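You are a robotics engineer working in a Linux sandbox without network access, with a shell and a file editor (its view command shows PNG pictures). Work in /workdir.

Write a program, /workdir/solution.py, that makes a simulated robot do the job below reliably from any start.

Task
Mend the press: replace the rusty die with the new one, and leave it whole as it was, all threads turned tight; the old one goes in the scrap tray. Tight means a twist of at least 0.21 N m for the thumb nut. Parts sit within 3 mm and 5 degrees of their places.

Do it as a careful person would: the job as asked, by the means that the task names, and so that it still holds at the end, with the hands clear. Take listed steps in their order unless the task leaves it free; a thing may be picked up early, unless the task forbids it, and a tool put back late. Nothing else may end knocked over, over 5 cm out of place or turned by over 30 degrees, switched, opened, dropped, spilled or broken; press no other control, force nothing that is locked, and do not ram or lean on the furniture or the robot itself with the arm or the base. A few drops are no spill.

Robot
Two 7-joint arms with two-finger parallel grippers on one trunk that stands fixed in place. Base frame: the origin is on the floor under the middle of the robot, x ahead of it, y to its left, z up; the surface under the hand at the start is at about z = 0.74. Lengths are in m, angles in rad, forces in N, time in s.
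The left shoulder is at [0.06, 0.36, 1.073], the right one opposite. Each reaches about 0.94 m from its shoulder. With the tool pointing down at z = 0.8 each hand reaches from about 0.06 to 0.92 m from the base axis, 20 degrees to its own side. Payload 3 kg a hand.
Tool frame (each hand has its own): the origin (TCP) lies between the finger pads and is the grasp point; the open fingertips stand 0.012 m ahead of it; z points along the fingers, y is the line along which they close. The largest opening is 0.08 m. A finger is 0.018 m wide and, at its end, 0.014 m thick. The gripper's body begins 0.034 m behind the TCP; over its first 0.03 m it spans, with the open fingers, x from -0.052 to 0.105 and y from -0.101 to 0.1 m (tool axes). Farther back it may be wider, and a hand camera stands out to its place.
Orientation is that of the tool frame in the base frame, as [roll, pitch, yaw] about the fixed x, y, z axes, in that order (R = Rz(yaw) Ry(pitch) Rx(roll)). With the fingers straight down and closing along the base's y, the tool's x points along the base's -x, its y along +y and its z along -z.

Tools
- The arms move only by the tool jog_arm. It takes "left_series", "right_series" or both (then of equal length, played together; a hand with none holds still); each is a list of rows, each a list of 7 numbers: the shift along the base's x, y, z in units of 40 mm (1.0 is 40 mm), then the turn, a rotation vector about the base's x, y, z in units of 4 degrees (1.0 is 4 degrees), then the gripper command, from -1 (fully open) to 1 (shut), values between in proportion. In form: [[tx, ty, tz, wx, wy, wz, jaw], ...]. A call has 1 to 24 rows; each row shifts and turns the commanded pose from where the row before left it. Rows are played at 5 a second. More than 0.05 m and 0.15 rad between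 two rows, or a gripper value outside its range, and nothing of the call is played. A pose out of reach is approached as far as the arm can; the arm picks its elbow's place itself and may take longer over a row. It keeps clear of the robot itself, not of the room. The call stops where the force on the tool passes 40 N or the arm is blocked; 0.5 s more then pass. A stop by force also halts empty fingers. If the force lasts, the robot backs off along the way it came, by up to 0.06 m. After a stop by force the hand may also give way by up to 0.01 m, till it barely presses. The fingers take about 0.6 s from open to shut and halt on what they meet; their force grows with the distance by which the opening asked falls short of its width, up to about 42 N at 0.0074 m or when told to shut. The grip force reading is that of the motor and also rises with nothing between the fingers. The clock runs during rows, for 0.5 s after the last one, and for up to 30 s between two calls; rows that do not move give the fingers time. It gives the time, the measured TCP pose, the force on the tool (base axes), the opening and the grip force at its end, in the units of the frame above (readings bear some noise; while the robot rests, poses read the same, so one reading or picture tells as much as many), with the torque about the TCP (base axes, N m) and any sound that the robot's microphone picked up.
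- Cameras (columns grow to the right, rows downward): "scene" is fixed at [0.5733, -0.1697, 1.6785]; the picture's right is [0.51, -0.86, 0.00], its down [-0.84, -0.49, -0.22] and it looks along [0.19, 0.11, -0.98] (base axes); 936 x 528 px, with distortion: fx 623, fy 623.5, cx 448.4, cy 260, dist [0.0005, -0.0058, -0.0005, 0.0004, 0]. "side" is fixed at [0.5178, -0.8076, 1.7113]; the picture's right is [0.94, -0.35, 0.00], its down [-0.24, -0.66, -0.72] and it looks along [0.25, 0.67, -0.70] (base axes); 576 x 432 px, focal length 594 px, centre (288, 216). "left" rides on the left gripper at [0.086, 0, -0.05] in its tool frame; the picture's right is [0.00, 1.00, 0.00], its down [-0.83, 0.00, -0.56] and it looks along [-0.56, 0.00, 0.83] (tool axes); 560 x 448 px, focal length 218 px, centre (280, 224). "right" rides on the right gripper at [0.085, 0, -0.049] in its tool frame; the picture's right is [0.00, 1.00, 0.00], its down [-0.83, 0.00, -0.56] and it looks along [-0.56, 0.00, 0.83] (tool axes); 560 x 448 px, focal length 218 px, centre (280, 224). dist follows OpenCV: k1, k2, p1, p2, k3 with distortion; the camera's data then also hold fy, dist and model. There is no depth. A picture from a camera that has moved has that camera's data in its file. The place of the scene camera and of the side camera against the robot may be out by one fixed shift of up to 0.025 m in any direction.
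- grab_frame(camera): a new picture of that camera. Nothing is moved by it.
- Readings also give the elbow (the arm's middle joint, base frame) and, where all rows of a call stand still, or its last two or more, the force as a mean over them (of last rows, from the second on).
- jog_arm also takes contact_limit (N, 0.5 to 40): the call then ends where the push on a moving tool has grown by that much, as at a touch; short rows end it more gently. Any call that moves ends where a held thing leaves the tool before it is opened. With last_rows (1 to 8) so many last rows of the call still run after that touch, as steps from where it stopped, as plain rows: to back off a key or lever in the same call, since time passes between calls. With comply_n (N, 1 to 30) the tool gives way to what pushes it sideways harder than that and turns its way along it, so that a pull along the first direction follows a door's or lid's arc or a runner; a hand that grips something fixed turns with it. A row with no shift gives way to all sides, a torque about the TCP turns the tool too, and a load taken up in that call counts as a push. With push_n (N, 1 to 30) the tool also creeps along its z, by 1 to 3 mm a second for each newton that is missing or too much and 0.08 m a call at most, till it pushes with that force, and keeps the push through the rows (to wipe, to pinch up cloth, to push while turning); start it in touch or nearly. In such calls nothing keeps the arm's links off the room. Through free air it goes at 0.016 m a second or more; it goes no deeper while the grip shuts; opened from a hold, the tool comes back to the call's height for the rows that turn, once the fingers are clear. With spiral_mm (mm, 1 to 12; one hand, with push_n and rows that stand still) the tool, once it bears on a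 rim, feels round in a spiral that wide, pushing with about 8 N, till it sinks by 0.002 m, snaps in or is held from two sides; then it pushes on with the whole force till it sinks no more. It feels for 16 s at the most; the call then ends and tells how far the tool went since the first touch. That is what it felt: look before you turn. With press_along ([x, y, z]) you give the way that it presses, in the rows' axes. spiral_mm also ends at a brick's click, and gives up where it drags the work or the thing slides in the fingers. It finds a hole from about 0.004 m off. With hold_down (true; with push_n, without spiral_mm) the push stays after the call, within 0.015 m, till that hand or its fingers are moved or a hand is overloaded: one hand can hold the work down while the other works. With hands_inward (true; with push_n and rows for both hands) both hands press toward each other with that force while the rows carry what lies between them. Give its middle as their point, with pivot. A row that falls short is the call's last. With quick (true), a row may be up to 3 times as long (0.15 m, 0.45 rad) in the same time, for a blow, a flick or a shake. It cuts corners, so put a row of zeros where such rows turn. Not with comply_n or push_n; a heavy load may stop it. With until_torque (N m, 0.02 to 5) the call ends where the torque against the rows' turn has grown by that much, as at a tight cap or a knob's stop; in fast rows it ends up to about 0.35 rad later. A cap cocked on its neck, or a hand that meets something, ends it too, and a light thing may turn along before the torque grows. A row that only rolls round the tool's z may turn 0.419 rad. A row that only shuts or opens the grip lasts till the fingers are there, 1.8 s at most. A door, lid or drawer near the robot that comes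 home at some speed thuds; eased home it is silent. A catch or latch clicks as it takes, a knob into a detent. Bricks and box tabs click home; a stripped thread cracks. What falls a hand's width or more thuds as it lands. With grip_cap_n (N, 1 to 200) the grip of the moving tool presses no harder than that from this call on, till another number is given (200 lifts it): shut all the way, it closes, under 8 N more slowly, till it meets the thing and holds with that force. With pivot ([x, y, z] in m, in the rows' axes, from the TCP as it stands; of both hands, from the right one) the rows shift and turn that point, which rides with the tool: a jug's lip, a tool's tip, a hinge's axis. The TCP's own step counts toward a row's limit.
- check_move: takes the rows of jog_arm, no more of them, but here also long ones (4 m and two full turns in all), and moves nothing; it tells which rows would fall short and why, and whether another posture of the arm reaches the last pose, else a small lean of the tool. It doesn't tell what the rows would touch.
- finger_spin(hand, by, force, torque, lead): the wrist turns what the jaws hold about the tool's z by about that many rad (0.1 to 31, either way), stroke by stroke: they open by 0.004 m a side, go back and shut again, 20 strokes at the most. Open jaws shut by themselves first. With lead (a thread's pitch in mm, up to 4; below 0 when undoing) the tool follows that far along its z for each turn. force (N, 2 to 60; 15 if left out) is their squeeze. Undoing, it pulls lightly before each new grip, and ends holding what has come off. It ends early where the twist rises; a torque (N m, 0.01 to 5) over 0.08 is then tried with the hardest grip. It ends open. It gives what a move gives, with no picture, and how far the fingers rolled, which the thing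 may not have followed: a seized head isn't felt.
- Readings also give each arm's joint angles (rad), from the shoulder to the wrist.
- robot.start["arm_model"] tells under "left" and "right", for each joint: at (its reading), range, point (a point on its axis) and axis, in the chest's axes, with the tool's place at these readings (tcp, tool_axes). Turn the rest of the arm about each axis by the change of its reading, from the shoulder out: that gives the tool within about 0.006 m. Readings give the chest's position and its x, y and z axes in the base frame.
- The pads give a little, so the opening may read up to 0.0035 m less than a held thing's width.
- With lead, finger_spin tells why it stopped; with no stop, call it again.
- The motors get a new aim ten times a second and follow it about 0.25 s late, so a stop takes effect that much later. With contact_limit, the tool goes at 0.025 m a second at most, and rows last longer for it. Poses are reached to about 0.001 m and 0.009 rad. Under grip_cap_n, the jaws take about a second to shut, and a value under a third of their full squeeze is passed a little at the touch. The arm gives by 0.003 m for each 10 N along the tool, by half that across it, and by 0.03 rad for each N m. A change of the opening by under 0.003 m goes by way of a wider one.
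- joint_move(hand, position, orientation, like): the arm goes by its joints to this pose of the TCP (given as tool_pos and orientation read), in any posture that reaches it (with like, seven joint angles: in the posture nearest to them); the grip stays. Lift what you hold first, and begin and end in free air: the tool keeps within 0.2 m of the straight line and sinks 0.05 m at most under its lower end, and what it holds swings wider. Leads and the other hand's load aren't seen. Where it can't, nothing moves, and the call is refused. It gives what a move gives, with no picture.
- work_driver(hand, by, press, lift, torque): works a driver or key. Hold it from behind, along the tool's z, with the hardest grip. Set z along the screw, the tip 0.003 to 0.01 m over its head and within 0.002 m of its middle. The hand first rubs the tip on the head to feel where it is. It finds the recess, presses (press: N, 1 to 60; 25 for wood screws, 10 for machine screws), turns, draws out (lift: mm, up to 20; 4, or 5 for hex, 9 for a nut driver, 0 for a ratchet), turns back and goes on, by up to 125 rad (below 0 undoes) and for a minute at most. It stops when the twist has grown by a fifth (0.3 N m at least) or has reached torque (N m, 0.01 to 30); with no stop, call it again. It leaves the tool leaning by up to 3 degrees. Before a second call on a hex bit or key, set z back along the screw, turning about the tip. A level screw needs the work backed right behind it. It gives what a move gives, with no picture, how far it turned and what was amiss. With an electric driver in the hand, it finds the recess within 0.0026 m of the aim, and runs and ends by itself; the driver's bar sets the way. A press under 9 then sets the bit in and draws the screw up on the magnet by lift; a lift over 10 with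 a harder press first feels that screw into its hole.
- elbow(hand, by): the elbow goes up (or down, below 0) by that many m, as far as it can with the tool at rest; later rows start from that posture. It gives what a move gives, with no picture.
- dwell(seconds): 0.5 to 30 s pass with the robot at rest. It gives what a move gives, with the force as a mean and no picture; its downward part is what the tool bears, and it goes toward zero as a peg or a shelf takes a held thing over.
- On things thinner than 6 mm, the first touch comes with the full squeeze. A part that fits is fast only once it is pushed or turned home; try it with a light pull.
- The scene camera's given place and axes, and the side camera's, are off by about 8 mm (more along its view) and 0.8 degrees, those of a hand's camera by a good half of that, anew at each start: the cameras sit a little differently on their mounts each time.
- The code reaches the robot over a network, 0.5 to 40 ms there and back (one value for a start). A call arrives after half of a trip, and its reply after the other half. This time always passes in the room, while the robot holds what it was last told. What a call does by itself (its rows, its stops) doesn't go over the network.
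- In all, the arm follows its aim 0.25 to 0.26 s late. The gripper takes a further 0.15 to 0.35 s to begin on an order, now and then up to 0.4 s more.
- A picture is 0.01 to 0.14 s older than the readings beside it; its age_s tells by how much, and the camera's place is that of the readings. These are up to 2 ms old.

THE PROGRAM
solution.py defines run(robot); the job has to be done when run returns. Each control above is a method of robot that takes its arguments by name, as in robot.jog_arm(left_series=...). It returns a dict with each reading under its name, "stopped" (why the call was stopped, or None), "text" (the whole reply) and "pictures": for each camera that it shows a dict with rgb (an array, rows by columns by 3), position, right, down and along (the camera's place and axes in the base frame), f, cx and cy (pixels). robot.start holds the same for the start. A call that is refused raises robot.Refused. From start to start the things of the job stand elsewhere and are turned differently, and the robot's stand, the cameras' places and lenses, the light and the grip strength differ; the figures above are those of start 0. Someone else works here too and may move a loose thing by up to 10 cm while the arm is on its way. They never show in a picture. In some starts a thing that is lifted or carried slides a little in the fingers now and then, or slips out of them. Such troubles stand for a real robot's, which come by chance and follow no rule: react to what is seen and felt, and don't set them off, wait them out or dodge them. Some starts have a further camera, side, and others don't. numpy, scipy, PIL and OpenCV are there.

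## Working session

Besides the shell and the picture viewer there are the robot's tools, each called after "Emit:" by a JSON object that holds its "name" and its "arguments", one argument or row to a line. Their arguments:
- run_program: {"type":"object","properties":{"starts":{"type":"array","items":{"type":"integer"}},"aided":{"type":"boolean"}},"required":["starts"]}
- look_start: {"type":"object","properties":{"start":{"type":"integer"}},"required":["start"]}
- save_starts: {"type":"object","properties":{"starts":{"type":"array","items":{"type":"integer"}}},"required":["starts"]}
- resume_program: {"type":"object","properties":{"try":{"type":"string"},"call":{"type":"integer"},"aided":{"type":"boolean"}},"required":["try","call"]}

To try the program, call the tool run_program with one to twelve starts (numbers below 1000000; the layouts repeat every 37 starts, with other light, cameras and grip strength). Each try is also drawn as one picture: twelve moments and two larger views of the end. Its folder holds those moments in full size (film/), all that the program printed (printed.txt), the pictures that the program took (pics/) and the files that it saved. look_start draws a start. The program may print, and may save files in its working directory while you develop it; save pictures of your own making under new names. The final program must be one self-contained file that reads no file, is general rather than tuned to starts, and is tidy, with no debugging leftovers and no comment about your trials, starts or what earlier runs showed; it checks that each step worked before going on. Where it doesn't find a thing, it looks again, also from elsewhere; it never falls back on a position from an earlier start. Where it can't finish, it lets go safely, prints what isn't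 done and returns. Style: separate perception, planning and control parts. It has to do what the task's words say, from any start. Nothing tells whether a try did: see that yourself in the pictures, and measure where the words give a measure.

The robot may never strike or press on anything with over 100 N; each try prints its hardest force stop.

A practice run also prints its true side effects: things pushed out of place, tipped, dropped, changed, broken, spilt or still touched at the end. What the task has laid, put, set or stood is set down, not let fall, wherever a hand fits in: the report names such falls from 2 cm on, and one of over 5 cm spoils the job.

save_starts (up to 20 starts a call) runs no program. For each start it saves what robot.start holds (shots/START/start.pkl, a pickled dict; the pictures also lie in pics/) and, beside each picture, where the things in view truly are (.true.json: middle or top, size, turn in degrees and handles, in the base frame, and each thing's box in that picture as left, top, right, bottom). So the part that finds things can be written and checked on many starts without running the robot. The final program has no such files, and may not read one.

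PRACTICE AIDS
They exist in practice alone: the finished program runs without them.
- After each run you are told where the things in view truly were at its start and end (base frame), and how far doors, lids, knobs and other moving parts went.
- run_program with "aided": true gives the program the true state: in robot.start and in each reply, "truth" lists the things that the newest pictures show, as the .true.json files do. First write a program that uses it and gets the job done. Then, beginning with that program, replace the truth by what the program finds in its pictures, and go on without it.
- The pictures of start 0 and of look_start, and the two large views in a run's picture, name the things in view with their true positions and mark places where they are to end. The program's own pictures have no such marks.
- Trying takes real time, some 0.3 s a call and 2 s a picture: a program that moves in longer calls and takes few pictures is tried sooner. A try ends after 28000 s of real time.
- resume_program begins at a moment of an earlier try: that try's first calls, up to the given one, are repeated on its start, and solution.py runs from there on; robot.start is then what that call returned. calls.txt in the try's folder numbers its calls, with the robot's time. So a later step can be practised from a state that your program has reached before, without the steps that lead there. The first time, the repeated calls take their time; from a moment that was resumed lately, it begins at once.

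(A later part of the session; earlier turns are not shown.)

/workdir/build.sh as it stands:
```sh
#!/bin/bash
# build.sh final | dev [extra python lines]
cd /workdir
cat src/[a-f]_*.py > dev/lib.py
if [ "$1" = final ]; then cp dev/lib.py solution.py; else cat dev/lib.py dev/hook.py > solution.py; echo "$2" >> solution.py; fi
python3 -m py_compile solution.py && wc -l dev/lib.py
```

```bash
cd /workdir && for s in 247 261 263; do echo "--- $s"; grep -v 'find_level\|calibrate' runs/053_start$s/log.txt | cut -c1-250 | grep -B3 -A9 STRESS | head -24; done
```

```text
--- 247
[176 342s] best_any_grasp new die left w 0.040 att [  -1.  -25. -167.] room 0.0012 spare 0.004 (4.2s)
[178 350s] confirm new die 0.53 gap 0.5 mm 0.5 deg [0.8507 0.0195 0.7536] yaw -1.1 tilt 0.0 ERR [-0.3 -0.5  0.6] yaw 0.9 (true tilt 0)
[187 360s] best_placing new die [0.6722 0.0228 0.7683] att [ -11.  -22. -206.] tilt 0 yaw -26 
[187 360s] STRESS drop new die
[188 365s] PRINT Trouble: the new die slipped out of the fingers.
[194 374s] recognise new die [192, 194] 0.37/0.23 [0.7939 0.162  0.7536] yaw -89.7 tilt 0.0 ERR [-126.1  138.     0.6] yaw -20.7 (true tilt 0) (33.4s)
[200 393s] recognise new die [196, 198, 200] 0.35/0.33 [0.9138 0.0341 0.7536] yaw -64.2 tilt 0.0 ERR [-6.2 10.1  0.6] yaw 4.8 (true tilt 0) (40.0s)
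[210 411s] recognise new die [202, 204, 206, 208, 210] 0.54/0.46 [0.9196 0.0247 0.7536] yaw -68.9 tilt 0.0 ERR [-0.4  0.7  0.6] yaw 0.1 (true tilt 0) (44.1s)
[210 411s] best_any_grasp None (0.9s)
[210 411s] dragging None (4.7s)
[210 411s] PRINT Trouble: the new die lay where no hand could take it.
[215 427s] recognise new die [213, 215] 0.53/0.44 [0.9194 0.0247 0.7536] yaw -69.4 tilt 0.0 ERR [-0.6  0.7  0.6] yaw -0.4 (true tilt 0) (18.2s)
[215 427s] best_any_grasp None (1.0s)
--- 261
[80 175s] find_held right thumb nut 0.54 d [ 0.   0.4 -0.3] ang 0.0 [ 0.7007 -0.1119  0.7768] yaw -79.6 tilt 0.2 ERR [-1.3  0.1 -0.2] yaw 0.0 (true tilt 1) 
[84 180s] ===== take_off ['left thumb nut'] real 229
[136 274s] best_placing left thumb nut [0.708  0.2    0.7554] att [ 0. -0. 75.] tilt 0 yaw 165 
[136 274s] STRESS drop left thumb nut
[137 278s] PRINT Trouble: the left thumb nut slipped out of the fingers.
[143 286s] recognise left thumb nut [141, 143] 0.25/0.23 [0.7687 0.2632 0.7564] yaw 77.7 tilt 44.8 ERR [ 71.7 372.2   9.4] yaw 0.0 (true tilt 0) (5.8s)
[151 304s] recognise left thumb nut [145, 148, 150] 0.33/0.30 [0.8642 0.2258 0.7509] yaw -143.5 tilt 180.0 ERR [167.2 334.8   3.9] yaw 0.0 (true tilt 0) ; 0.29/0.24 [0.7999 0.1256 0.7589] yaw -138.4 tilt 180.0 ERR [102.9 234.6  11.9] yaw 0.0 (true ti
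[155 320s] recognise left thumb nut [153, 155] 0.31/0.18 [0.7854 0.1122 0.8109] yaw -7.0 tilt 0.0 ERR [ 88.4 221.2  63.9] yaw 0.0 (true tilt 0) (9.6s)
[161 336s] recognise left thumb nut [157, 159, 161] 0.21/0.20 [ 0.8116 -0.0003  0.7589] yaw -14.9 tilt 0.0 ERR [114.6 108.7  11.9] yaw 0.0 (true tilt 0) (22.9s)
[165 345s] recognise left thumb nut [163, 165] 0.24/0.22 [0.8036 0.2136 0.7537] yaw 138.0 tilt 69.6 ERR [106.6 322.6   6.7] yaw 0.0 (true tilt 0) (11.6s)
[173 363s] recognise left thumb nut [167, 170, 172] 0.27/0.25 [ 0.7074 -0.0289  0.7547] yaw 90.5 tilt 90.0 ERR [10.4 80.1  7.7] yaw 0.0 (true tilt 0) ; 0.27/0.25 [0.7851 0.2287 0.7509] yaw 5.9 tilt 0.0 ERR [ 88.1 337.7   3.9] yaw 0.0 (true tilt 0) (3
[177 378s] recognise left thumb nut [175, 177] 0.29/0.17 [0.7556 0.1121 0.8128] yaw -3.0 tilt 171.5 ERR [ 58.6 221.1  65.8] yaw 0.0 (true tilt 0) (17.0s)
[184 401s] recognise left thumb nut [180, 182, 184] 0.22/0.19 [ 0.814  -0.024   0.7589] yaw -130.9 tilt 180.0 ERR [117.   85.   11.9] yaw 0.0 (true tilt 0) (26.0s)
--- 263
[74 168s] best_placing right thumb nut [ 0.7209 -0.1602  0.7542] att [   0.   -0. -169.] tilt 0 yaw -79 
[79 174s] ===== take_off ['left thumb nut'] real 227
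[133 271s] best_placing left thumb nut [0.6981 0.2    0.7553] att [ 0. -0. 74.] tilt 0 yaw 164 
[133 271s] STRESS drop left thumb nut
[134 271s]   NOTE jog_arm {} heard: thud, thud, thud
[134 275s] PRINT Trouble: the left thumb nut slipped out of the fingers.
[140 282s] recognise left thumb nut [138, 140] 0.29/0.24 [0.7746 0.2647 0.7536] yaw -147.2 tilt 126.1 ERR [ 57.6 425.7   6.6] yaw 0.0 (true tilt 0) (12.0s)
[146 295s] recognise left thumb nut [142, 144, 146] 0.27/0.24 [0.7833 0.2376 0.7535] yaw 4.3 tilt 29.8 ERR [ 66.3 398.6   6.5] yaw 0.0 (true tilt 0) (8.2s)
[156 313s] recognise left thumb nut [148, 150, 152, 154, 156] 0.23/0.21 [0.8074 0.1357 0.7588] yaw -128.4 tilt 180.0 ERR [ 90.4 296.7  11.8] yaw 0.0 (true tilt 0) (31.6s)
[164 334s] recognise left thumb nut [158, 161, 163] 0.30/0.24 [ 0.6867 -0.0796  0.7546] yaw -155.3 tilt 90.0 ERR [-30.3  81.4   7.6] yaw 0.0 (true tilt 0) ; 0.30/0.28 [0.8929 0.0878 0.7468] yaw 12.7 tilt 0.0 ERR [175.9 248.8  -0.2] yaw 0.0 (true tilt
[168 349s] recognise left thumb nut [166, 168] 0.29/0.23 [0.723  0.0204 0.7588] yaw -125.5 tilt 180.0 ERR [  6.  181.4  11.8] yaw 0.0 (true tilt 0) (17.8s)
[175 370s] recognise left thumb nut [171, 173, 175] 0.27/0.20 [0.7481 0.0193 0.7761] yaw 87.0 tilt 90.0 ERR [ 31.1 180.3  29.1] yaw 0.0 (true tilt 0) (23.2s)
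[185 390s] recognise left thumb nut [177, 179, 181, 183, 185] 0.21/0.20 [ 0.6769 -0.0397  0.7542] yaw -27.4 tilt 80.2 ERR [-40.1 121.3   7.2] yaw 0.0 (true tilt 0) (45.3s)
```

View /workdir/runs/053_start261/film.png

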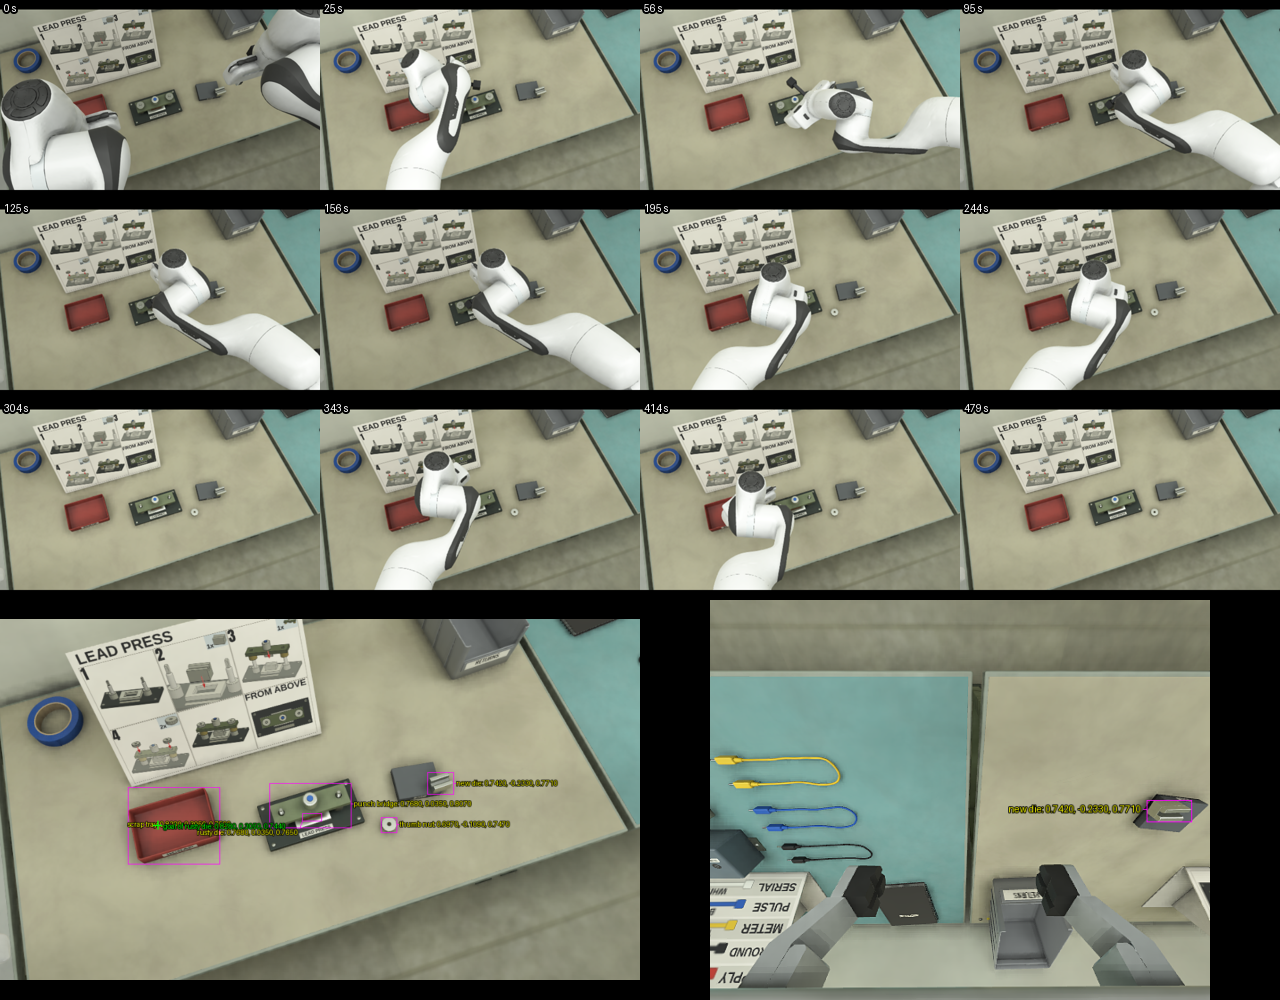

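```bash
cd /workdir && ./build.sh final && cp solution.py dev/final_v4.py && sed -n 1,60p src/a_geometry.py && cat src/e_control.py && python3 -m pyflakes solution.py 2>&1 | head; grep -n -i "start [0-9]\|trial\|debug\|TODO\|open(\|pickle\|truth" solution.py
```

```text
2167 dev/lib.py
"""Mend the press: take it apart, scrap the rusty die, fit the new one and screw it together again.

The file has five parts: geometry and the shapes of things, perception (fitting those shapes to the
edges in pictures), planning (reach, clearance, grasps, free places), control (moving one arm), and
the job that strings them together. Lengths are in metres, angles in degrees unless named otherwise.
"""
import functools
import itertools
from dataclasses import dataclass

import cv2
import numpy as np
from scipy import ndimage
from scipy.optimize import least_squares
from scipy.spatial import ConvexHull, cKDTree
from scipy.spatial.transform import Rotation

# ======================================================================================== geometry

UP = np.array([0.0, 0.0, 1.0])
DOWNWARD = np.diag([-1.0, 1.0, -1.0])       # tool axes with the fingers straight down, at yaw 0


def turn(axis, degrees):
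    """The rotation about an axis, given as 'x', 'y', 'z' or as a unit vector."""
    axis = np.eye(3)['xyz'.index(axis)] if isinstance(axis, str) else np.asarray(axis)
    return Rotation.from_rotvec(axis * np.radians(degrees)).as_matrix()


def angle_between(a, b):
    return np.degrees(np.arctan2(np.linalg.norm(np.cross(a, b)), np.dot(a, b)))


def least_turn(a, b):
    """The smallest rotation that takes the direction a to the direction b."""
    axis = np.cross(a, b) + np.cross(a, [3e-10, 1e-10, 2e-10])
    return turn(axis / np.linalg.norm(axis), angle_between(a, b))


def wrapped(degrees, period=360.0):
    return (degrees + period / 2) % period - period / 2


def shrunk(value, by):
    """A value brought nearer to zero by so much, but not past it."""
    return value - np.clip(value, -by, by)


def grid(*axes):
    """All combinations of the values on these axes, one in each row."""
    return np.stack(np.meshgrid(*axes, indexing='ij'), -1).reshape(-1, len(axes))


def spaced(low, high, step):
    """Evenly spaced values from low to high, both included, at most step apart."""
    return np.linspace(low, high, int(np.ceil((high - low) / step - 1e-9)) + 1)


def peaks(places, scores, count, taken=()):
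    """The places taken and so many more with the highest scores, all well apart."""


# ========================================================================================= control


class Trouble(Exception):
    """A step did not go as planned; it can be tried again after a new look."""


class Setback(Exception):
    """Steps that were done have to be undone and done again."""


class Stuck(Exception):
    """The job cannot be taken any further."""


class Body:
    """The robot with its latest readings, and how its cameras sit on their mounts."""

    def __init__(self, robot):
        self.robot, self.readings = robot, robot.start
        self.mounts = {camera: Mount() for camera in ('left', 'right', 'scene', 'side')}

    def command(self, name, **arguments):
        try:
            self.readings = getattr(self.robot, name)(**arguments)
        except self.robot.Refused as refusal:
            raise Trouble(f'a move was refused: {refusal}') from refusal
        return self.readings['stopped']

    def view(self, camera, hand=None):
        """A new picture of a camera, or None if there is no such camera."""
        try:
            return View(self.robot.grab_frame(camera=camera)['pictures'][camera], self.mounts[camera], hand)
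        except self.robot.Refused:
            return None


class Arm:
    """One arm: straight moves, touches, turns about the tool's axis, the fingers, and what they hold."""
    ROW_SHIFT, ROW_TURN, MOST_ROWS = 0.04, 4.0, 24
    EASY_POSTURE = [-0.4, 0.3, 0.0, 1.9, 0.0, 1.0, -0.4]

    def __init__(self, body, side):
        self.body, self.side, self.reach = body, side, Reach(side)
        self.asked = 0.08           # the opening asked of the fingers
        self.part = None            # the part in the fingers,
        self.held = None            # its pose in the tool frame,
        self.width = None           # and the opening read when it was gripped

    def reading(self, name):
        return np.array(self.body.readings[f'{self.side}_{name}'])

    @property
    def tool(self):
        return Pose(self.reading('tool_pos') + self.body.mounts[self.side].carrier,
                    Rotation.from_euler('xyz', self.reading('orientation')).as_matrix())

    @property
    def yaw(self):
        return self.reach.attitude(self.tool)[2]

    @property
    def opening(self):
        return float(self.reading('opening'))

    @property
    def twisted(self):
        """Whether the shoulder has swung round toward the end of its range."""
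        return abs(self.reading('joint angles')[0]) > 1.5

    def untwist(self):
        self.body.command('joint_move', hand=self.side, like=self.EASY_POSTURE,
                          position=self.reading('tool_pos').tolist(), orientation=self.reading('orientation').tolist())

    def view(self):
        return self.body.view(self.side, Thing('hand', hand_shape(round(self.opening * 1000)), self.tool))

    def row(self, shift=(0, 0, 0), degrees=(0, 0, 0)):
        jaw = np.clip(1 - self.asked / 0.04, -1, 1)
        return [float(value) for value in (*np.divide(shift, self.ROW_SHIFT), *np.divide(degrees, self.ROW_TURN), jaw)]

    def play(self, rows, **options):
        """Plays rows and tells whether something stopped them; raises Trouble if the held part is lost."""
        stopped = None
        for first in range(0, len(rows), self.MOST_ROWS):
            series = {f'{self.side}_series': rows[first:first + self.MOST_ROWS]}
            stopped = self.body.command('jog_arm', **series, **options)
            if stopped:
                break
        if self.part and stopped and 'contact_limit' not in options:
            self.body.command('dwell', seconds=1.0)
        if self.part and self.opening < self.width - 0.008:
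            part = self.let_go()
            raise Trouble(f'the {part.name} slipped out of the fingers')
        return bool(stopped)

    def rows_through(self, poses, step):
        """Rows from the tool's pose through these poses, with a rest at each sharp corner."""
        rows, last, heading = [], self.tool, np.zeros(3)
        for pose in poses:
            if pose is poses[-1] or self.reach.effort(last, pose) > 0.01:
                rows += [self.row()] * bool(angle_between(heading, pose.p - last.p) > 50)
                heading = pose.p - last.p
                for tool in self.reach.between(last, pose, step, 8.1):
                    rows.append(self.row(tool.p - last.p, Rotation.from_matrix(tool.R @ last.R.T).as_rotvec(True)))
                    last = tool
        return rows

    def move(self, *poses, step=None):
        """Goes straight from pose to pose through free air."""
        if self.play(self.rows_through(poses, step or (0.025 if self.part else 0.045))):
            raise Trouble(f'the {self.side} arm was stopped on its way')

    def settle(self, goal, slack=0.0007):
        """Makes up for what the tool is short of a goal close by."""
        for _ in range(3):
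            tool = self.tool
            if np.linalg.norm(tool.p - goal.p) < slack and np.linalg.norm(tool.R - goal.R) < 20 * slack:
                return
            self.move(goal, step=0.015)
        if np.linalg.norm(self.tool.p - goal.p) > 0.004:
            raise Trouble(f'the {self.side} arm does not reach its goal')

    def feel(self, goal, limit):
        """Goes slowly toward a goal and tells whether it touched something on the way."""
        return self.play(self.rows_through([goal], 0.004), contact_limit=limit)

    def roll(self, degrees, rise=0.0, per_row=23.5, **options):
        """Turns the upright tool about its axis, anticlockwise seen from above, and tells whether it was stopped."""
        count = int(np.ceil(max(abs(degrees), 1) / per_row))
        return self.play([self.row(UP * rise / count, UP * degrees / count)] * count, **options)

    def push(self, force, spiral_mm=None):
        """Pushes along the tool, giving way to the sides or feeling round in a spiral."""
        if spiral_mm:
            self.play([self.row()] * 3, push_n=force, spiral_mm=spiral_mm)
        else:
            self.play([self.row()] * 12, push_n=force, comply_n=2)

    def wipe(self, shift, force):
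        """Shifts the tool slowly while it presses down."""
        self.play([self.row()] * 3 + [self.row(shift / 12)] * 12, push_n=force, press_along=[0, 0, -1])

    def spread(self, opening):
        self.asked = opening
        self.play([self.row()])

    def squeeze(self, force, width):
        """Shuts the fingers and checks that they meet something of this width."""
        self.asked = 0.0
        self.play([self.row()], grip_cap_n=force)
        if not -0.0055 < self.opening - width < 0.003:
            self.play([self.row()] * 3)
        if not -0.0055 < self.opening - width < 0.003:
            found = self.opening
            self.spread(max(found, width) + FINGER_GAP)
            raise Trouble(f'the fingers shut to {found * 1000:.0f} mm, not to {width * 1000:.0f} mm')

    def take(self, part, grip, pose):
        """Notes that the fingers hold a part that lay in this pose; they have drawn it square and to their middle."""
        held = self.tool.inverse() @ pose
        across = held.R @ grip.across
        R = least_turn(across, np.copysign(np.eye(3)[1], across[1]) * [0, 1, 0]) @ held.R
        middle = held.outward(UP * grip.height) * [1, 0, 1]
        self.part, self.held, self.width = part, Pose(middle - R[:, 2] * grip.height, R), self.opening
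        part.pose, part.sure = None, False

    def let_go(self):
        """Notes that the fingers no longer hold their part, and where they left it."""
        part, self.part = self.part, None
        part.pose = self.tool @ self.held
        return part

    def release(self):
        self.let_go()
        self.spread(self.width + FINGER_GAP + 0.002)
python3.13: No module named pyflakes
```

Emit:
{"name": "run_program", "arguments": {
  "starts": [1110,1111,1112,1113,1114,1115,1116,1117,1118,1119,1120,1121]
}}

```text
start 1110: the program ran to its end; ended at 670 s after 373 calls; force stops 0; side effects: none; picture: runs/054_start1110/film.png
truly, at the start (base frame, m): new die middle [0.838, -0.217, 0.758], turned -125.0 degrees; punch bridge middle [0.768, -0.115, 0.807], turned -90.0 degrees; thumb nut middle [0.768, -0.057, 0.815], turned -90.0 degrees; thumb nut middle [0.768, -0.173, 0.815], turned -90.0 degrees; rusty die middle [0.768, -0.115, 0.765], turned -90.0 degrees; former scrap top [0.828, 0.155, 0.744], turned -90.0 degrees; scrap tray middle [0.828, 0.155, 0.756], turned -90.0 degrees; kitting block middle [0.818, -0.365, 0.749], turned -90.0 degrees
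truly, at the end (base frame, m): new die middle [0.768, -0.116, 0.765], turned -90.0 degrees; punch bridge middle [0.768, -0.115, 0.807], turned -90.0 degrees; thumb nut middle [0.768, -0.057, 0.815], turned -79.0 degrees; thumb nut middle [0.768, -0.173, 0.815], turned -49.0 degrees; rusty die middle [0.828, 0.155, 0.757], turned -90.0 degrees; former scrap top [0.828, 0.155, 0.744], turned -90.0 degrees; kitting block middle [0.818, -0.365, 0.749], turned -90.0 degrees
Trouble: the rusty die is not where it was.
Done: the new die is in, both nuts are tight, and the rusty die is in the scrap tray.

start 1111: the program ran to its end; ended at 690 s after 382 calls; force stops 0; side effects: none; picture: runs/054_start1111/film.png
truly, at the start (base frame, m): new die middle [0.699, -0.163, 0.753], turned 63.0 degrees; punch bridge middle [0.768, -0.015, 0.807], turned -90.0 degrees; thumb nut middle [0.768, 0.043, 0.815], turned -90.0 degrees; thumb nut middle [0.768, -0.073, 0.815], turned -90.0 degrees; rusty die middle [0.768, -0.015, 0.765], turned -90.0 degrees; former scrap top [0.828, 0.255, 0.744], turned -90.0 degrees; kitting block middle [0.818, -0.265, 0.749], turned -90.0 degrees; scrap tray middle [0.828, 0.255, 0.756], turned -90.0 degrees
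truly, at the end (base frame, m): new die middle [0.768, -0.015, 0.765], turned 90.0 degrees; punch bridge middle [0.768, -0.015, 0.807], turned -90.0 degrees; thumb nut middle [0.768, 0.043, 0.815], turned -123.0 degrees; thumb nut middle [0.768, -0.073, 0.815], turned -175.0 degrees; rusty die middle [0.826, 0.256, 0.757], turned -150.0 degrees; former scrap top [0.828, 0.255, 0.744], turned -90.0 degrees
Done: the new die is in, both nuts are tight, and the rusty die is in the scrap tray.

start 1112: the program ran to its end; ended at 705 s after 391 calls; force stops 0; side effects: none; picture: runs/054_start1112/film.png
truly, at the start (base frame, m): new die middle [0.742, -0.233, 0.771], turned -89.0 degrees; punch bridge middle [0.768, 0.035, 0.807], turned -90.0 degrees; thumb nut middle [0.768, 0.093, 0.815], turned -90.0 degrees; thumb nut middle [0.768, -0.023, 0.815], turned -90.0 degrees; rusty die middle [0.768, 0.035, 0.765], turned -90.0 degrees; former scrap top [0.828, 0.305, 0.744], turned -90.0 degrees; scrap tray middle [0.828, 0.305, 0.756], turned -90.0 degrees; kitting block middle [0.767, -0.196, 0.749], turned -98.0 degrees
truly, at the end (base frame, m): new die middle [0.768, 0.035, 0.765], turned 90.0 degrees; punch bridge middle [0.768, 0.035, 0.807], turned -90.0 degrees; thumb nut middle [0.768, 0.093, 0.815], turned -79.0 degrees; thumb nut middle [0.768, -0.023, 0.815], turned -134.0 degrees; rusty die middle [0.829, 0.304, 0.757], turned -90.0 degrees; former scrap top [0.828, 0.305, 0.744], turned -90.0 degrees; scrap tray middle [0.828, 0.305, 0.756], turned -90.0 degrees
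Trouble: the new die is not where it was.
Done: the new die is in, both nuts are tight, and the rusty die is in the scrap tray.

start 1113: the program ran to its end; ended at 665 s after 365 calls; force stops 0; side effects: none; picture: runs/054_start1113/film.png
truly, at the start (base frame, m): new die middle [0.726, -0.265, 0.753], turned -34.0 degrees; punch bridge middle [0.768, -0.115, 0.807], turned -90.0 degrees; thumb nut middle [0.768, -0.057, 0.815], turned -90.0 degrees; thumb nut middle [0.768, -0.173, 0.815], turned -90.0 degrees; rusty die middle [0.768, -0.115, 0.765], turned -90.0 degrees; former scrap top [0.828, 0.155, 0.744], turned -90.0 degrees; scrap tray middle [0.828, 0.155, 0.756], turned -90.0 degrees; kitting block middle [0.818, -0.365, 0.749], turned -90.0 degrees
truly, at the end (base frame, m): new die middle [0.768, -0.115, 0.765], turned -90.0 degrees; punch bridge middle [0.768, -0.115, 0.807], turned -90.0 degrees; thumb nut middle [0.768, -0.057, 0.815], turned -81.0 degrees; thumb nut middle [0.768, -0.173, 0.815], turned -112.0 degrees; rusty die middle [0.828, 0.155, 0.757], turned -90.0 degrees; former scrap top [0.828, 0.155, 0.744], turned -90.0 degrees; kitting block middle [0.818, -0.365, 0.749], turned -90.0 degrees
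Done: the new die is in, both nuts are tight, and the rusty die is in the scrap tray.

start 1114: the program ran to its end; ended at 535 s after 238 calls; force stops 0; side effects: none; picture: runs/054_start1114/film.png
truly, at the start (base frame, m): new die middle [0.676, -0.063, 0.753], turned 25.0 degrees; punch bridge middle [0.768, 0.035, 0.807], turned -90.0 degrees; thumb nut middle [0.768, 0.093, 0.815], turned -90.0 degrees; thumb nut middle [0.768, -0.023, 0.815], turned -90.0 degrees; rusty die middle [0.768, 0.035, 0.765], turned -90.0 degrees; former scrap top [0.828, 0.305, 0.744], turned -90.0 degrees; kitting block middle [0.818, -0.215, 0.749], turned -90.0 degrees; press leaflet middle [1.038, -0.069, 0.873], turned -72.0 degrees
truly, at the end (base frame, m): new die middle [0.676, -0.063, 0.753], turned 25.0 degrees; punch bridge middle [0.768, 0.035, 0.807], turned -90.0 degrees; thumb nut middle [1.074, 0.392, 0.755], turned -14.0 degrees; thumb nut middle [0.717, -0.161, 0.747], turned -95.0 degrees; former scrap top [0.828, 0.305, 0.744], turned -90.0 degrees; scrap tray middle [0.828, 0.305, 0.756], turned -90.0 degrees
Trouble: the left thumb nut slipped out of the fingers.
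Stopped: the left thumb nut is not to be seen within reach. Not done: take the left thumb nut off; set the bridge aside; set the right thumb nut aside; set the left thumb nut aside; put the rusty die in the scrap tray; fit the new die; put the bridge back; screw the right thumb nut on tight; screw the left thumb nut on tight.

start 1115: the program ran to its end; ended at 674 s after 377 calls; force stops 0; side effects: none; picture: runs/054_start1115/film.png
truly, at the start (base frame, m): new die middle [0.862, 0.002, 0.753], turned 91.0 degrees; punch bridge middle [0.768, -0.065, 0.807], turned -90.0 degrees; thumb nut middle [0.768, -0.007, 0.815], turned -90.0 degrees; thumb nut middle [0.768, -0.123, 0.815], turned -90.0 degrees; rusty die middle [0.768, -0.065, 0.765], turned -90.0 degrees; former scrap top [0.828, 0.205, 0.744], turned -90.0 degrees; scrap tray middle [0.828, 0.205, 0.756], turned -90.0 degrees; kitting block middle [0.818, -0.315, 0.749], turned -90.0 degrees
truly, at the end (base frame, m): new die middle [0.768, -0.065, 0.765], turned 90.0 degrees; punch bridge middle [0.768, -0.065, 0.807], turned -90.0 degrees; thumb nut middle [0.768, -0.007, 0.815], turned -30.0 degrees; thumb nut middle [0.768, -0.123, 0.815], turned -100.0 degrees; rusty die middle [0.827, 0.206, 0.757], turned -90.0 degrees; former scrap top [0.828, 0.205, 0.744], turned -90.0 degrees; kitting block middle [0.818, -0.315, 0.749], turned -90.0 degrees
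Trouble: the hand met something on its way to a grasp.
Done: the new die is in, both nuts are tight, and the rusty die is in the scrap tray.

start 1116: the program ran to its end; ended at 649 s after 354 calls; force stops 0; side effects: none; picture: runs/054_start1116/film.png
truly, at the start (base frame, m): new die middle [0.876, -0.146, 0.753], turned 53.0 degrees; punch bridge middle [0.768, -0.115, 0.807], turned -90.0 degrees; thumb nut middle [0.768, -0.057, 0.815], turned -90.0 degrees; thumb nut middle [0.768, -0.173, 0.815], turned -90.0 degrees; rusty die middle [0.768, -0.115, 0.765], turned -90.0 degrees; former scrap top [0.828, 0.155, 0.744], turned -90.0 degrees; kitting block middle [0.818, -0.365, 0.749], turned -90.0 degrees
truly, at the end (base frame, m): new die middle [0.768, -0.116, 0.765], turned 90.0 degrees; punch bridge middle [0.768, -0.115, 0.807], turned -90.0 degrees; thumb nut middle [0.768, -0.057, 0.815], turned -88.0 degrees; thumb nut middle [0.768, -0.173, 0.815], turned -75.0 degrees; rusty die middle [0.825, 0.156, 0.757], turned -90.0 degrees; former scrap top [0.828, 0.155, 0.744], turned -90.0 degrees; kitting block middle [0.818, -0.365, 0.749], turned -90.0 degrees
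Done: the new die is in, both nuts are tight, and the rusty die is in the scrap tray.

start 1117: the program ran to its end; ended at 648 s after 353 calls; force stops 0; side effects: none; picture: runs/054_start1117/film.png
truly, at the start (base frame, m): new die middle [0.693, -0.142, 0.753], turned 30.0 degrees; punch bridge middle [0.768, 0.035, 0.807], turned -90.0 degrees; thumb nut middle [0.768, 0.093, 0.815], turned -90.0 degrees; thumb nut middle [0.768, -0.023, 0.815], turned -90.0 degrees; rusty die middle [0.768, 0.035, 0.765], turned -90.0 degrees; former scrap top [0.828, 0.305, 0.744], turned -90.0 degrees
truly, at the end (base frame, m): new die middle [0.768, 0.035, 0.765], turned -90.0 degrees; punch bridge middle [0.768, 0.035, 0.807], turned -90.0 degrees; thumb nut middle [0.768, 0.093, 0.815], turned -65.0 degrees; thumb nut middle [0.768, -0.023, 0.815], turned -6.0 degrees; rusty die middle [0.827, 0.306, 0.757], turned -90.0 degrees; former scrap top [0.828, 0.305, 0.744], turned -90.0 degrees; scrap tray middle [0.828, 0.305, 0.756], turned -90.0 degrees
Done: the new die is in, both nuts are tight, and the rusty die is in the scrap tray.

start 1118: the program ran to its end; ended at 701 s after 385 calls; force stops 0; side effects: none; picture: runs/054_start1118/film.png
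truly, at the start (base frame, m): new die middle [0.8, -0.148, 0.753], turned 13.0 degrees; punch bridge middle [0.768, -0.015, 0.807], turned -90.0 degrees; thumb nut middle [0.768, 0.043, 0.815], turned -90.0 degrees; thumb nut middle [0.768, -0.073, 0.815], turned -90.0 degrees; rusty die middle [0.768, -0.015, 0.765], turned -90.0 degrees; former scrap top [0.828, 0.255, 0.744], turned -90.0 degrees; kitting block middle [0.818, -0.265, 0.749], turned -90.0 degrees; scrap tray middle [0.828, 0.255, 0.756], turned -90.0 degrees
truly, at the end (base frame, m): new die middle [0.768, -0.016, 0.765], turned -90.0 degrees; punch bridge middle [0.768, -0.015, 0.807], turned -90.0 degrees; thumb nut middle [0.768, 0.043, 0.815], turned -59.0 degrees; thumb nut middle [0.768, -0.073, 0.815], turned -92.0 degrees; rusty die middle [0.829, 0.255, 0.757], turned -90.0 degrees; former scrap top [0.828, 0.255, 0.744], turned -90.0 degrees
Trouble: the bridge is not where it was.
Done: the new die is in, both nuts are tight, and the rusty die is in the scrap tray.

start 1119: the program ran to its end; ended at 685 s after 351 calls; force stops 0; side effects: none; picture: runs/054_start1119/film.png
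truly, at the start (base frame, m): new die middle [0.671, -0.03, 0.753], turned -122.0 degrees; punch bridge middle [0.768, 0.035, 0.807], turned -90.0 degrees; thumb nut middle [0.768, 0.093, 0.815], turned -90.0 degrees; thumb nut middle [0.768, -0.023, 0.815], turned -90.0 degrees; rusty die middle [0.768, 0.035, 0.765], turned -90.0 degrees; former scrap top [0.828, 0.305, 0.744], turned -90.0 degrees; scrap tray middle [0.828, 0.305, 0.756], turned -90.0 degrees; kitting block middle [0.818, -0.215, 0.749], turned -90.0 degrees
truly, at the end (base frame, m): new die middle [0.768, 0.034, 0.765], turned 90.0 degrees; punch bridge middle [0.768, 0.034, 0.807], turned -90.0 degrees; thumb nut middle [0.768, 0.093, 0.815], turned 152.0 degrees; thumb nut middle [0.768, -0.023, 0.815], turned -31.0 degrees; rusty die middle [0.83, 0.305, 0.757], turned -90.0 degrees; former scrap top [0.828, 0.305, 0.744], turned -90.0 degrees; scrap tray middle [0.828, 0.305, 0.756], turned -90.0 degrees
Trouble: the bridge is not where it was.
Done: the new die is in, both nuts are tight, and the rusty die is in the scrap tray.

start 1120: the program ran to its end; ended at 624 s after 348 calls; force stops 0; side effects: none; picture: runs/054_start1120/film.png
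truly, at the start (base frame, m): new die middle [0.718, -0.231, 0.753], turned -98.0 degrees; punch bridge middle [0.768, -0.065, 0.807], turned -90.0 degrees; thumb nut middle [0.768, -0.007, 0.815], turned -90.0 degrees; thumb nut middle [0.768, -0.123, 0.815], turned -90.0 degrees; rusty die middle [0.768, -0.065, 0.765], turned -90.0 degrees; former scrap top [0.828, 0.205, 0.744], turned -90.0 degrees; scrap tray middle [0.828, 0.205, 0.756], turned -90.0 degrees
truly, at the end (base frame, m): new die middle [0.768, -0.065, 0.765], turned -90.0 degrees; punch bridge middle [0.768, -0.065, 0.807], turned -90.0 degrees; thumb nut middle [0.768, -0.007, 0.815], turned -30.0 degrees; thumb nut middle [0.768, -0.123, 0.815], turned -135.0 degrees; rusty die middle [0.83, 0.205, 0.757], turned -90.0 degrees; former scrap top [0.828, 0.205, 0.744], turned -90.0 degrees; kitting block middle [0.818, -0.315, 0.749], turned -90.0 degrees
Done: the new die is in, both nuts are tight, and the rusty die is in the scrap tray.

start 1121: the program ran to its end; ended at 722 s after 395 calls; force stops 0; side effects: none; picture: runs/054_start1121/film.png
truly, at the start (base frame, m): new die middle [0.746, -0.08, 0.753], turned -129.0 degrees; punch bridge middle [0.768, 0.085, 0.807], turned -90.0 degrees; thumb nut middle [0.768, 0.143, 0.815], turned -90.0 degrees; thumb nut middle [0.768, 0.027, 0.815], turned -90.0 degrees; rusty die middle [0.768, 0.085, 0.765], turned -90.0 degrees; former scrap top [0.828, 0.355, 0.744], turned -90.0 degrees; kitting block middle [0.818, -0.165, 0.749], turned -90.0 degrees
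truly, at the end (base frame, m): new die middle [0.768, 0.085, 0.765], turned -90.0 degrees; punch bridge middle [0.768, 0.085, 0.807], turned -90.0 degrees; thumb nut middle [0.768, 0.143, 0.815], turned -99.0 degrees; thumb nut middle [0.768, 0.027, 0.815], turned -50.0 degrees; rusty die middle [0.829, 0.355, 0.757], turned -90.0 degrees; former scrap top [0.828, 0.355, 0.744], turned -90.0 degrees; scrap tray middle [0.828, 0.355, 0.756], turned -90.0 degrees
Trouble: the bridge slipped out of the fingers.
Trouble: the new die slipped out of the fingers.
Done: the new die is in, both nuts are tight, and the rusty die is in the scrap tray.
```

```bash
cd /workdir && cmp solution.py dev/final_v4.py && echo same && head -c 1500 runs/054_start1114/calls.txt; echo ...; sed -n 128,142p runs/054_start1114/calls.txt | cut -c1-420; ls runs/054_start1114 runs/054_start1114/film; ls runs/054_start1114/pics | head -40
```

```text
same
1 3.5 s jog_arm
2 6.0 s jog_arm
3 6.0 s grab_frame
4 9.5 s jog_arm
5 13.3 s jog_arm
6 13.3 s grab_frame
7 17.0 s jog_arm
8 17.0 s grab_frame
9 17.1 s grab_frame
10 24.2 s jog_arm
11 24.2 s grab_frame
12 26.1 s jog_arm
13 26.1 s grab_frame
14 29.7 s jog_arm
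15 29.7 s grab_frame
16 33.1 s jog_arm
17 33.1 s grab_frame
18 38.1 s jog_arm
19 42.9 s jog_arm
20 42.9 s grab_frame
21 47.3 s jog_arm
22 47.3 s grab_frame
23 50.3 s jog_arm
24 50.3 s grab_frame
25 52.8 s jog_arm
26 52.8 s grab_frame
27 82.5 s jog_arm
28 86.5 s jog_arm
29 87.2 s jog_arm
30 89.3 s jog_arm
31 90.0 s jog_arm
32 91.5 s jog_arm
33 94.4 s jog_arm
34 95.5 s jog_arm
35 98.5 s jog_arm
36 100.0 s jog_arm
37 103.0 s jog_arm
38 104.5 s jog_arm
39 107.4 s jog_arm
40 108.9 s jog_arm
41 111.8 s jog_arm
42 113.7 s jog_arm
43 116.6 s jog_arm
44 117.3 s jog_arm
45 118.8 s jog_arm
46 121.8 s jog_arm
47 123.3 s jog_arm
48 127.0 s jog_arm
49 128.5 s jog_arm
50 131.4 s jog_arm
51 133.8 s jog_arm
52 136.8 s jog_arm
53 138.3 s jog_arm
54 141.2 s jog_arm
55 142.0 s jog_arm
56 142.7 s jog_arm
57 144.1 s jog_arm
58 147.0 s jog_arm
59 148.5 s jog_arm
60 151.4 s jog_arm
61 152.1 s jog_arm
62 152.8 s jog_arm
63 154.7 s jog_arm
64 157.6 s jog_arm
65 159.1 s jog_arm
66 162.0 s jog_arm
67 162.7 s jog_arm
68 164.0 s jog_arm
69 165.3 s jog_arm
70 167.8 s jog_arm
71 167.8 s grab_frame
72 168.9 s jog_arm
73 170.4 s jog_arm
74 171.8 s jog_arm
75 173.2 s jog_arm
76 178.5 s jog_arm
77 179.2 s jog_arm
78 184.6 s jog_arm
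79 185.7 s jog_arm
80 186.4...
128 274.1 s grab_frame
129 279.2 s jog_arm
130 279.2 s grab_frame
131 281.8 s jog_arm
132 281.8 s grab_frame
133 284.3 s jog_arm
134 284.3 s grab_frame
135 292.8 s jog_arm
136 292.8 s grab_frame
137 296.8 s jog_arm
138 296.8 s grab_frame
139 299.2 s jog_arm
140 299.2 s grab_frame
141 301.1 s jog_arm
142 301.1 s grab_frame
runs/054_start1114:
calls.txt
film
film.png
pics
printed.txt
solution.py

runs/054_start1114/film:
00_0s.png
01_24s.png
02_53s.png
03_94s.png
04_122s.png
05_152s.png
06_196s.png
07_248s.png
08_314s.png
09_367s.png
10_453s.png
11_535s.png
000_left.json
000_left.png
000_right.json
000_right.png
000_scene.json
000_scene.png
000_side.json
000_side.png
004_left.json
004_left.png
008_right.json
008_right.png
010_scene.json
010_scene.png
011_side.json
011_side.png
014_left.json
014_left.png
016_left.json
016_left.png
019_left.json
019_left.png
021_left.json
021_left.png
025_right.json
025_right.png
028_right.json
028_right.png
030_right.json
030_right.png
033_right.json
033_right.png
090_right.json
090_right.png
153_left.json
153_left.png
155_left.json
155_left.png
158_left.json
158_left.png
```

View /workdir/runs/054_start1114/film.png

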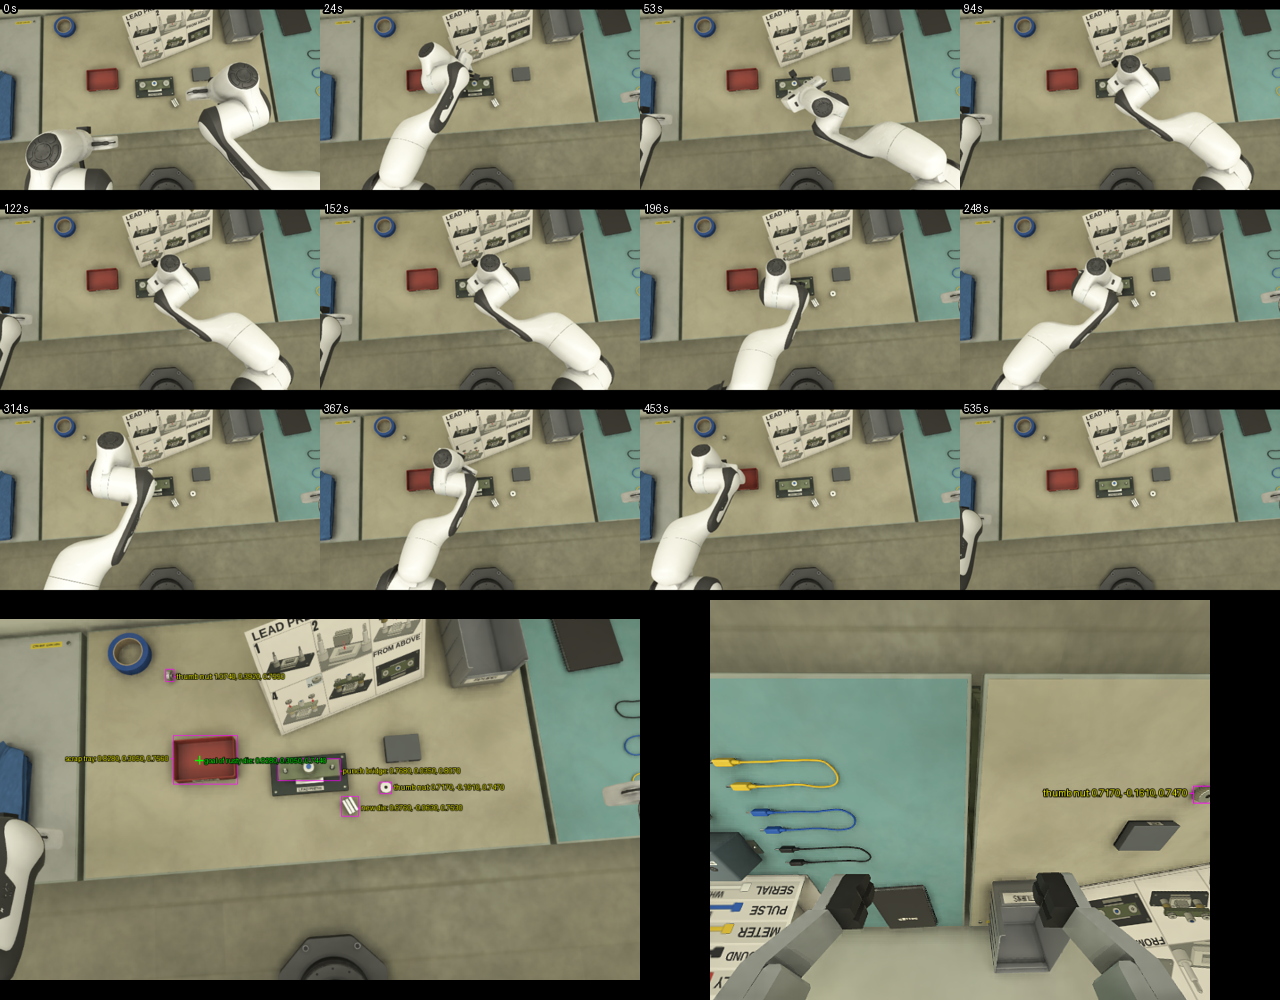

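```bash
cd /workdir && for r in runs/04[689]_* runs/050_* runs/054_*; do n=$(grep -c 'nut slipped' $r/printed.txt); [ $n -gt 0 ] && echo "$r nut slips $n: $(tail -1 $r/printed.txt | cut -c1-50)"; done; echo; cat runs/04[689]_*/printed.txt runs/050_*/printed.txt runs/054_*/printed.txt | grep -o 'the [a-z ]* slipped' | sort | uniq -c; grep -n "^NUT\|^BRIDGE\|^BARE_PRESS\|^DIE\|^def new_parts" -A6 src/a_geometry.py | head -70
```

```text
runs/046_start1011 nut slips 2: Done: the new die is in, both nuts are tight, and 
runs/048_start1019 nut slips 3: Done: the new die is in, both nuts are tight, and 
runs/048_start1023 nut slips 1: Stopped: the right thumb nut is not to be seen. No
runs/049_start1032 nut slips 1: Done: the new die is in, both nuts are tight, and 
runs/050_start1042 nut slips 1: Done: the new die is in, both nuts are tight, and 
runs/054_start1114 nut slips 1: Stopped: the left thumb nut is not to be seen with

      7 the bridge slipped
      6 the left thumb nut slipped
      5 the new die slipped
      3 the right thumb nut slipped
      8 the rusty die slipped
231:NUT_WIDTH = 0.03
232-
233-
234-def nut_solids(y, z):
235-    """The knurled wheel of a thumb nut, and the collar on which it stands."""
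236-    return [Cylinder(0, y, 0.0148, (z - 0.003, z + 0.007)), Cylinder(0, y, 0.009, (z - 0.007, z - 0.003))]
237-
--
297:BARE_PRESS, WHOLE_PRESS = press_shape(False), press_shape(True)
298:DIE, TRAY = die_shape(), tray_shape()
299:BRIDGE = Shape(bridge_solids(0), [circle(0, y, z, 0.0065) for y in about(POST_Y) for z in (0.001, -0.033)])
300:NUT = Shape(nut_solids(0, 0), [circle(0, 0, z, 0.0042) for z in about(0.007)],
301-            [segment(*turn('z', yaw).dot([[0.0148] * 2, [0, 0], [-0.003, 0.007]]).T) for yaw in range(0, 360, 5)])
302-BLOCK = Shape([Box(about(0.035), about(0.045), (0, 0.018))])
303-
304-
305-@dataclass(eq=False)
306-class Thing:
--
354:def new_parts():
355-    """The two nuts, the bridge, the rusty die and the new die."""
356-    x, y = np.eye(3)[:2]
357-    nuts = [Part(f'{side} thumb nut', NUT, seat=Pose((0, post, 0.075)),
358-                 rests=(np.eye(3), turn('x', 90), turn('x', 180)), twins=(Pose((0, 0, 0.004), turn('x', 180)),),
359-                 grips=(*(Grip(turn('z', yaw) @ x, NUT_WIDTH, 0, 0.0085) for yaw in range(0, 180, 15)),
360-                        Grip(UP, 0.014, 0, 0.0085)))
```

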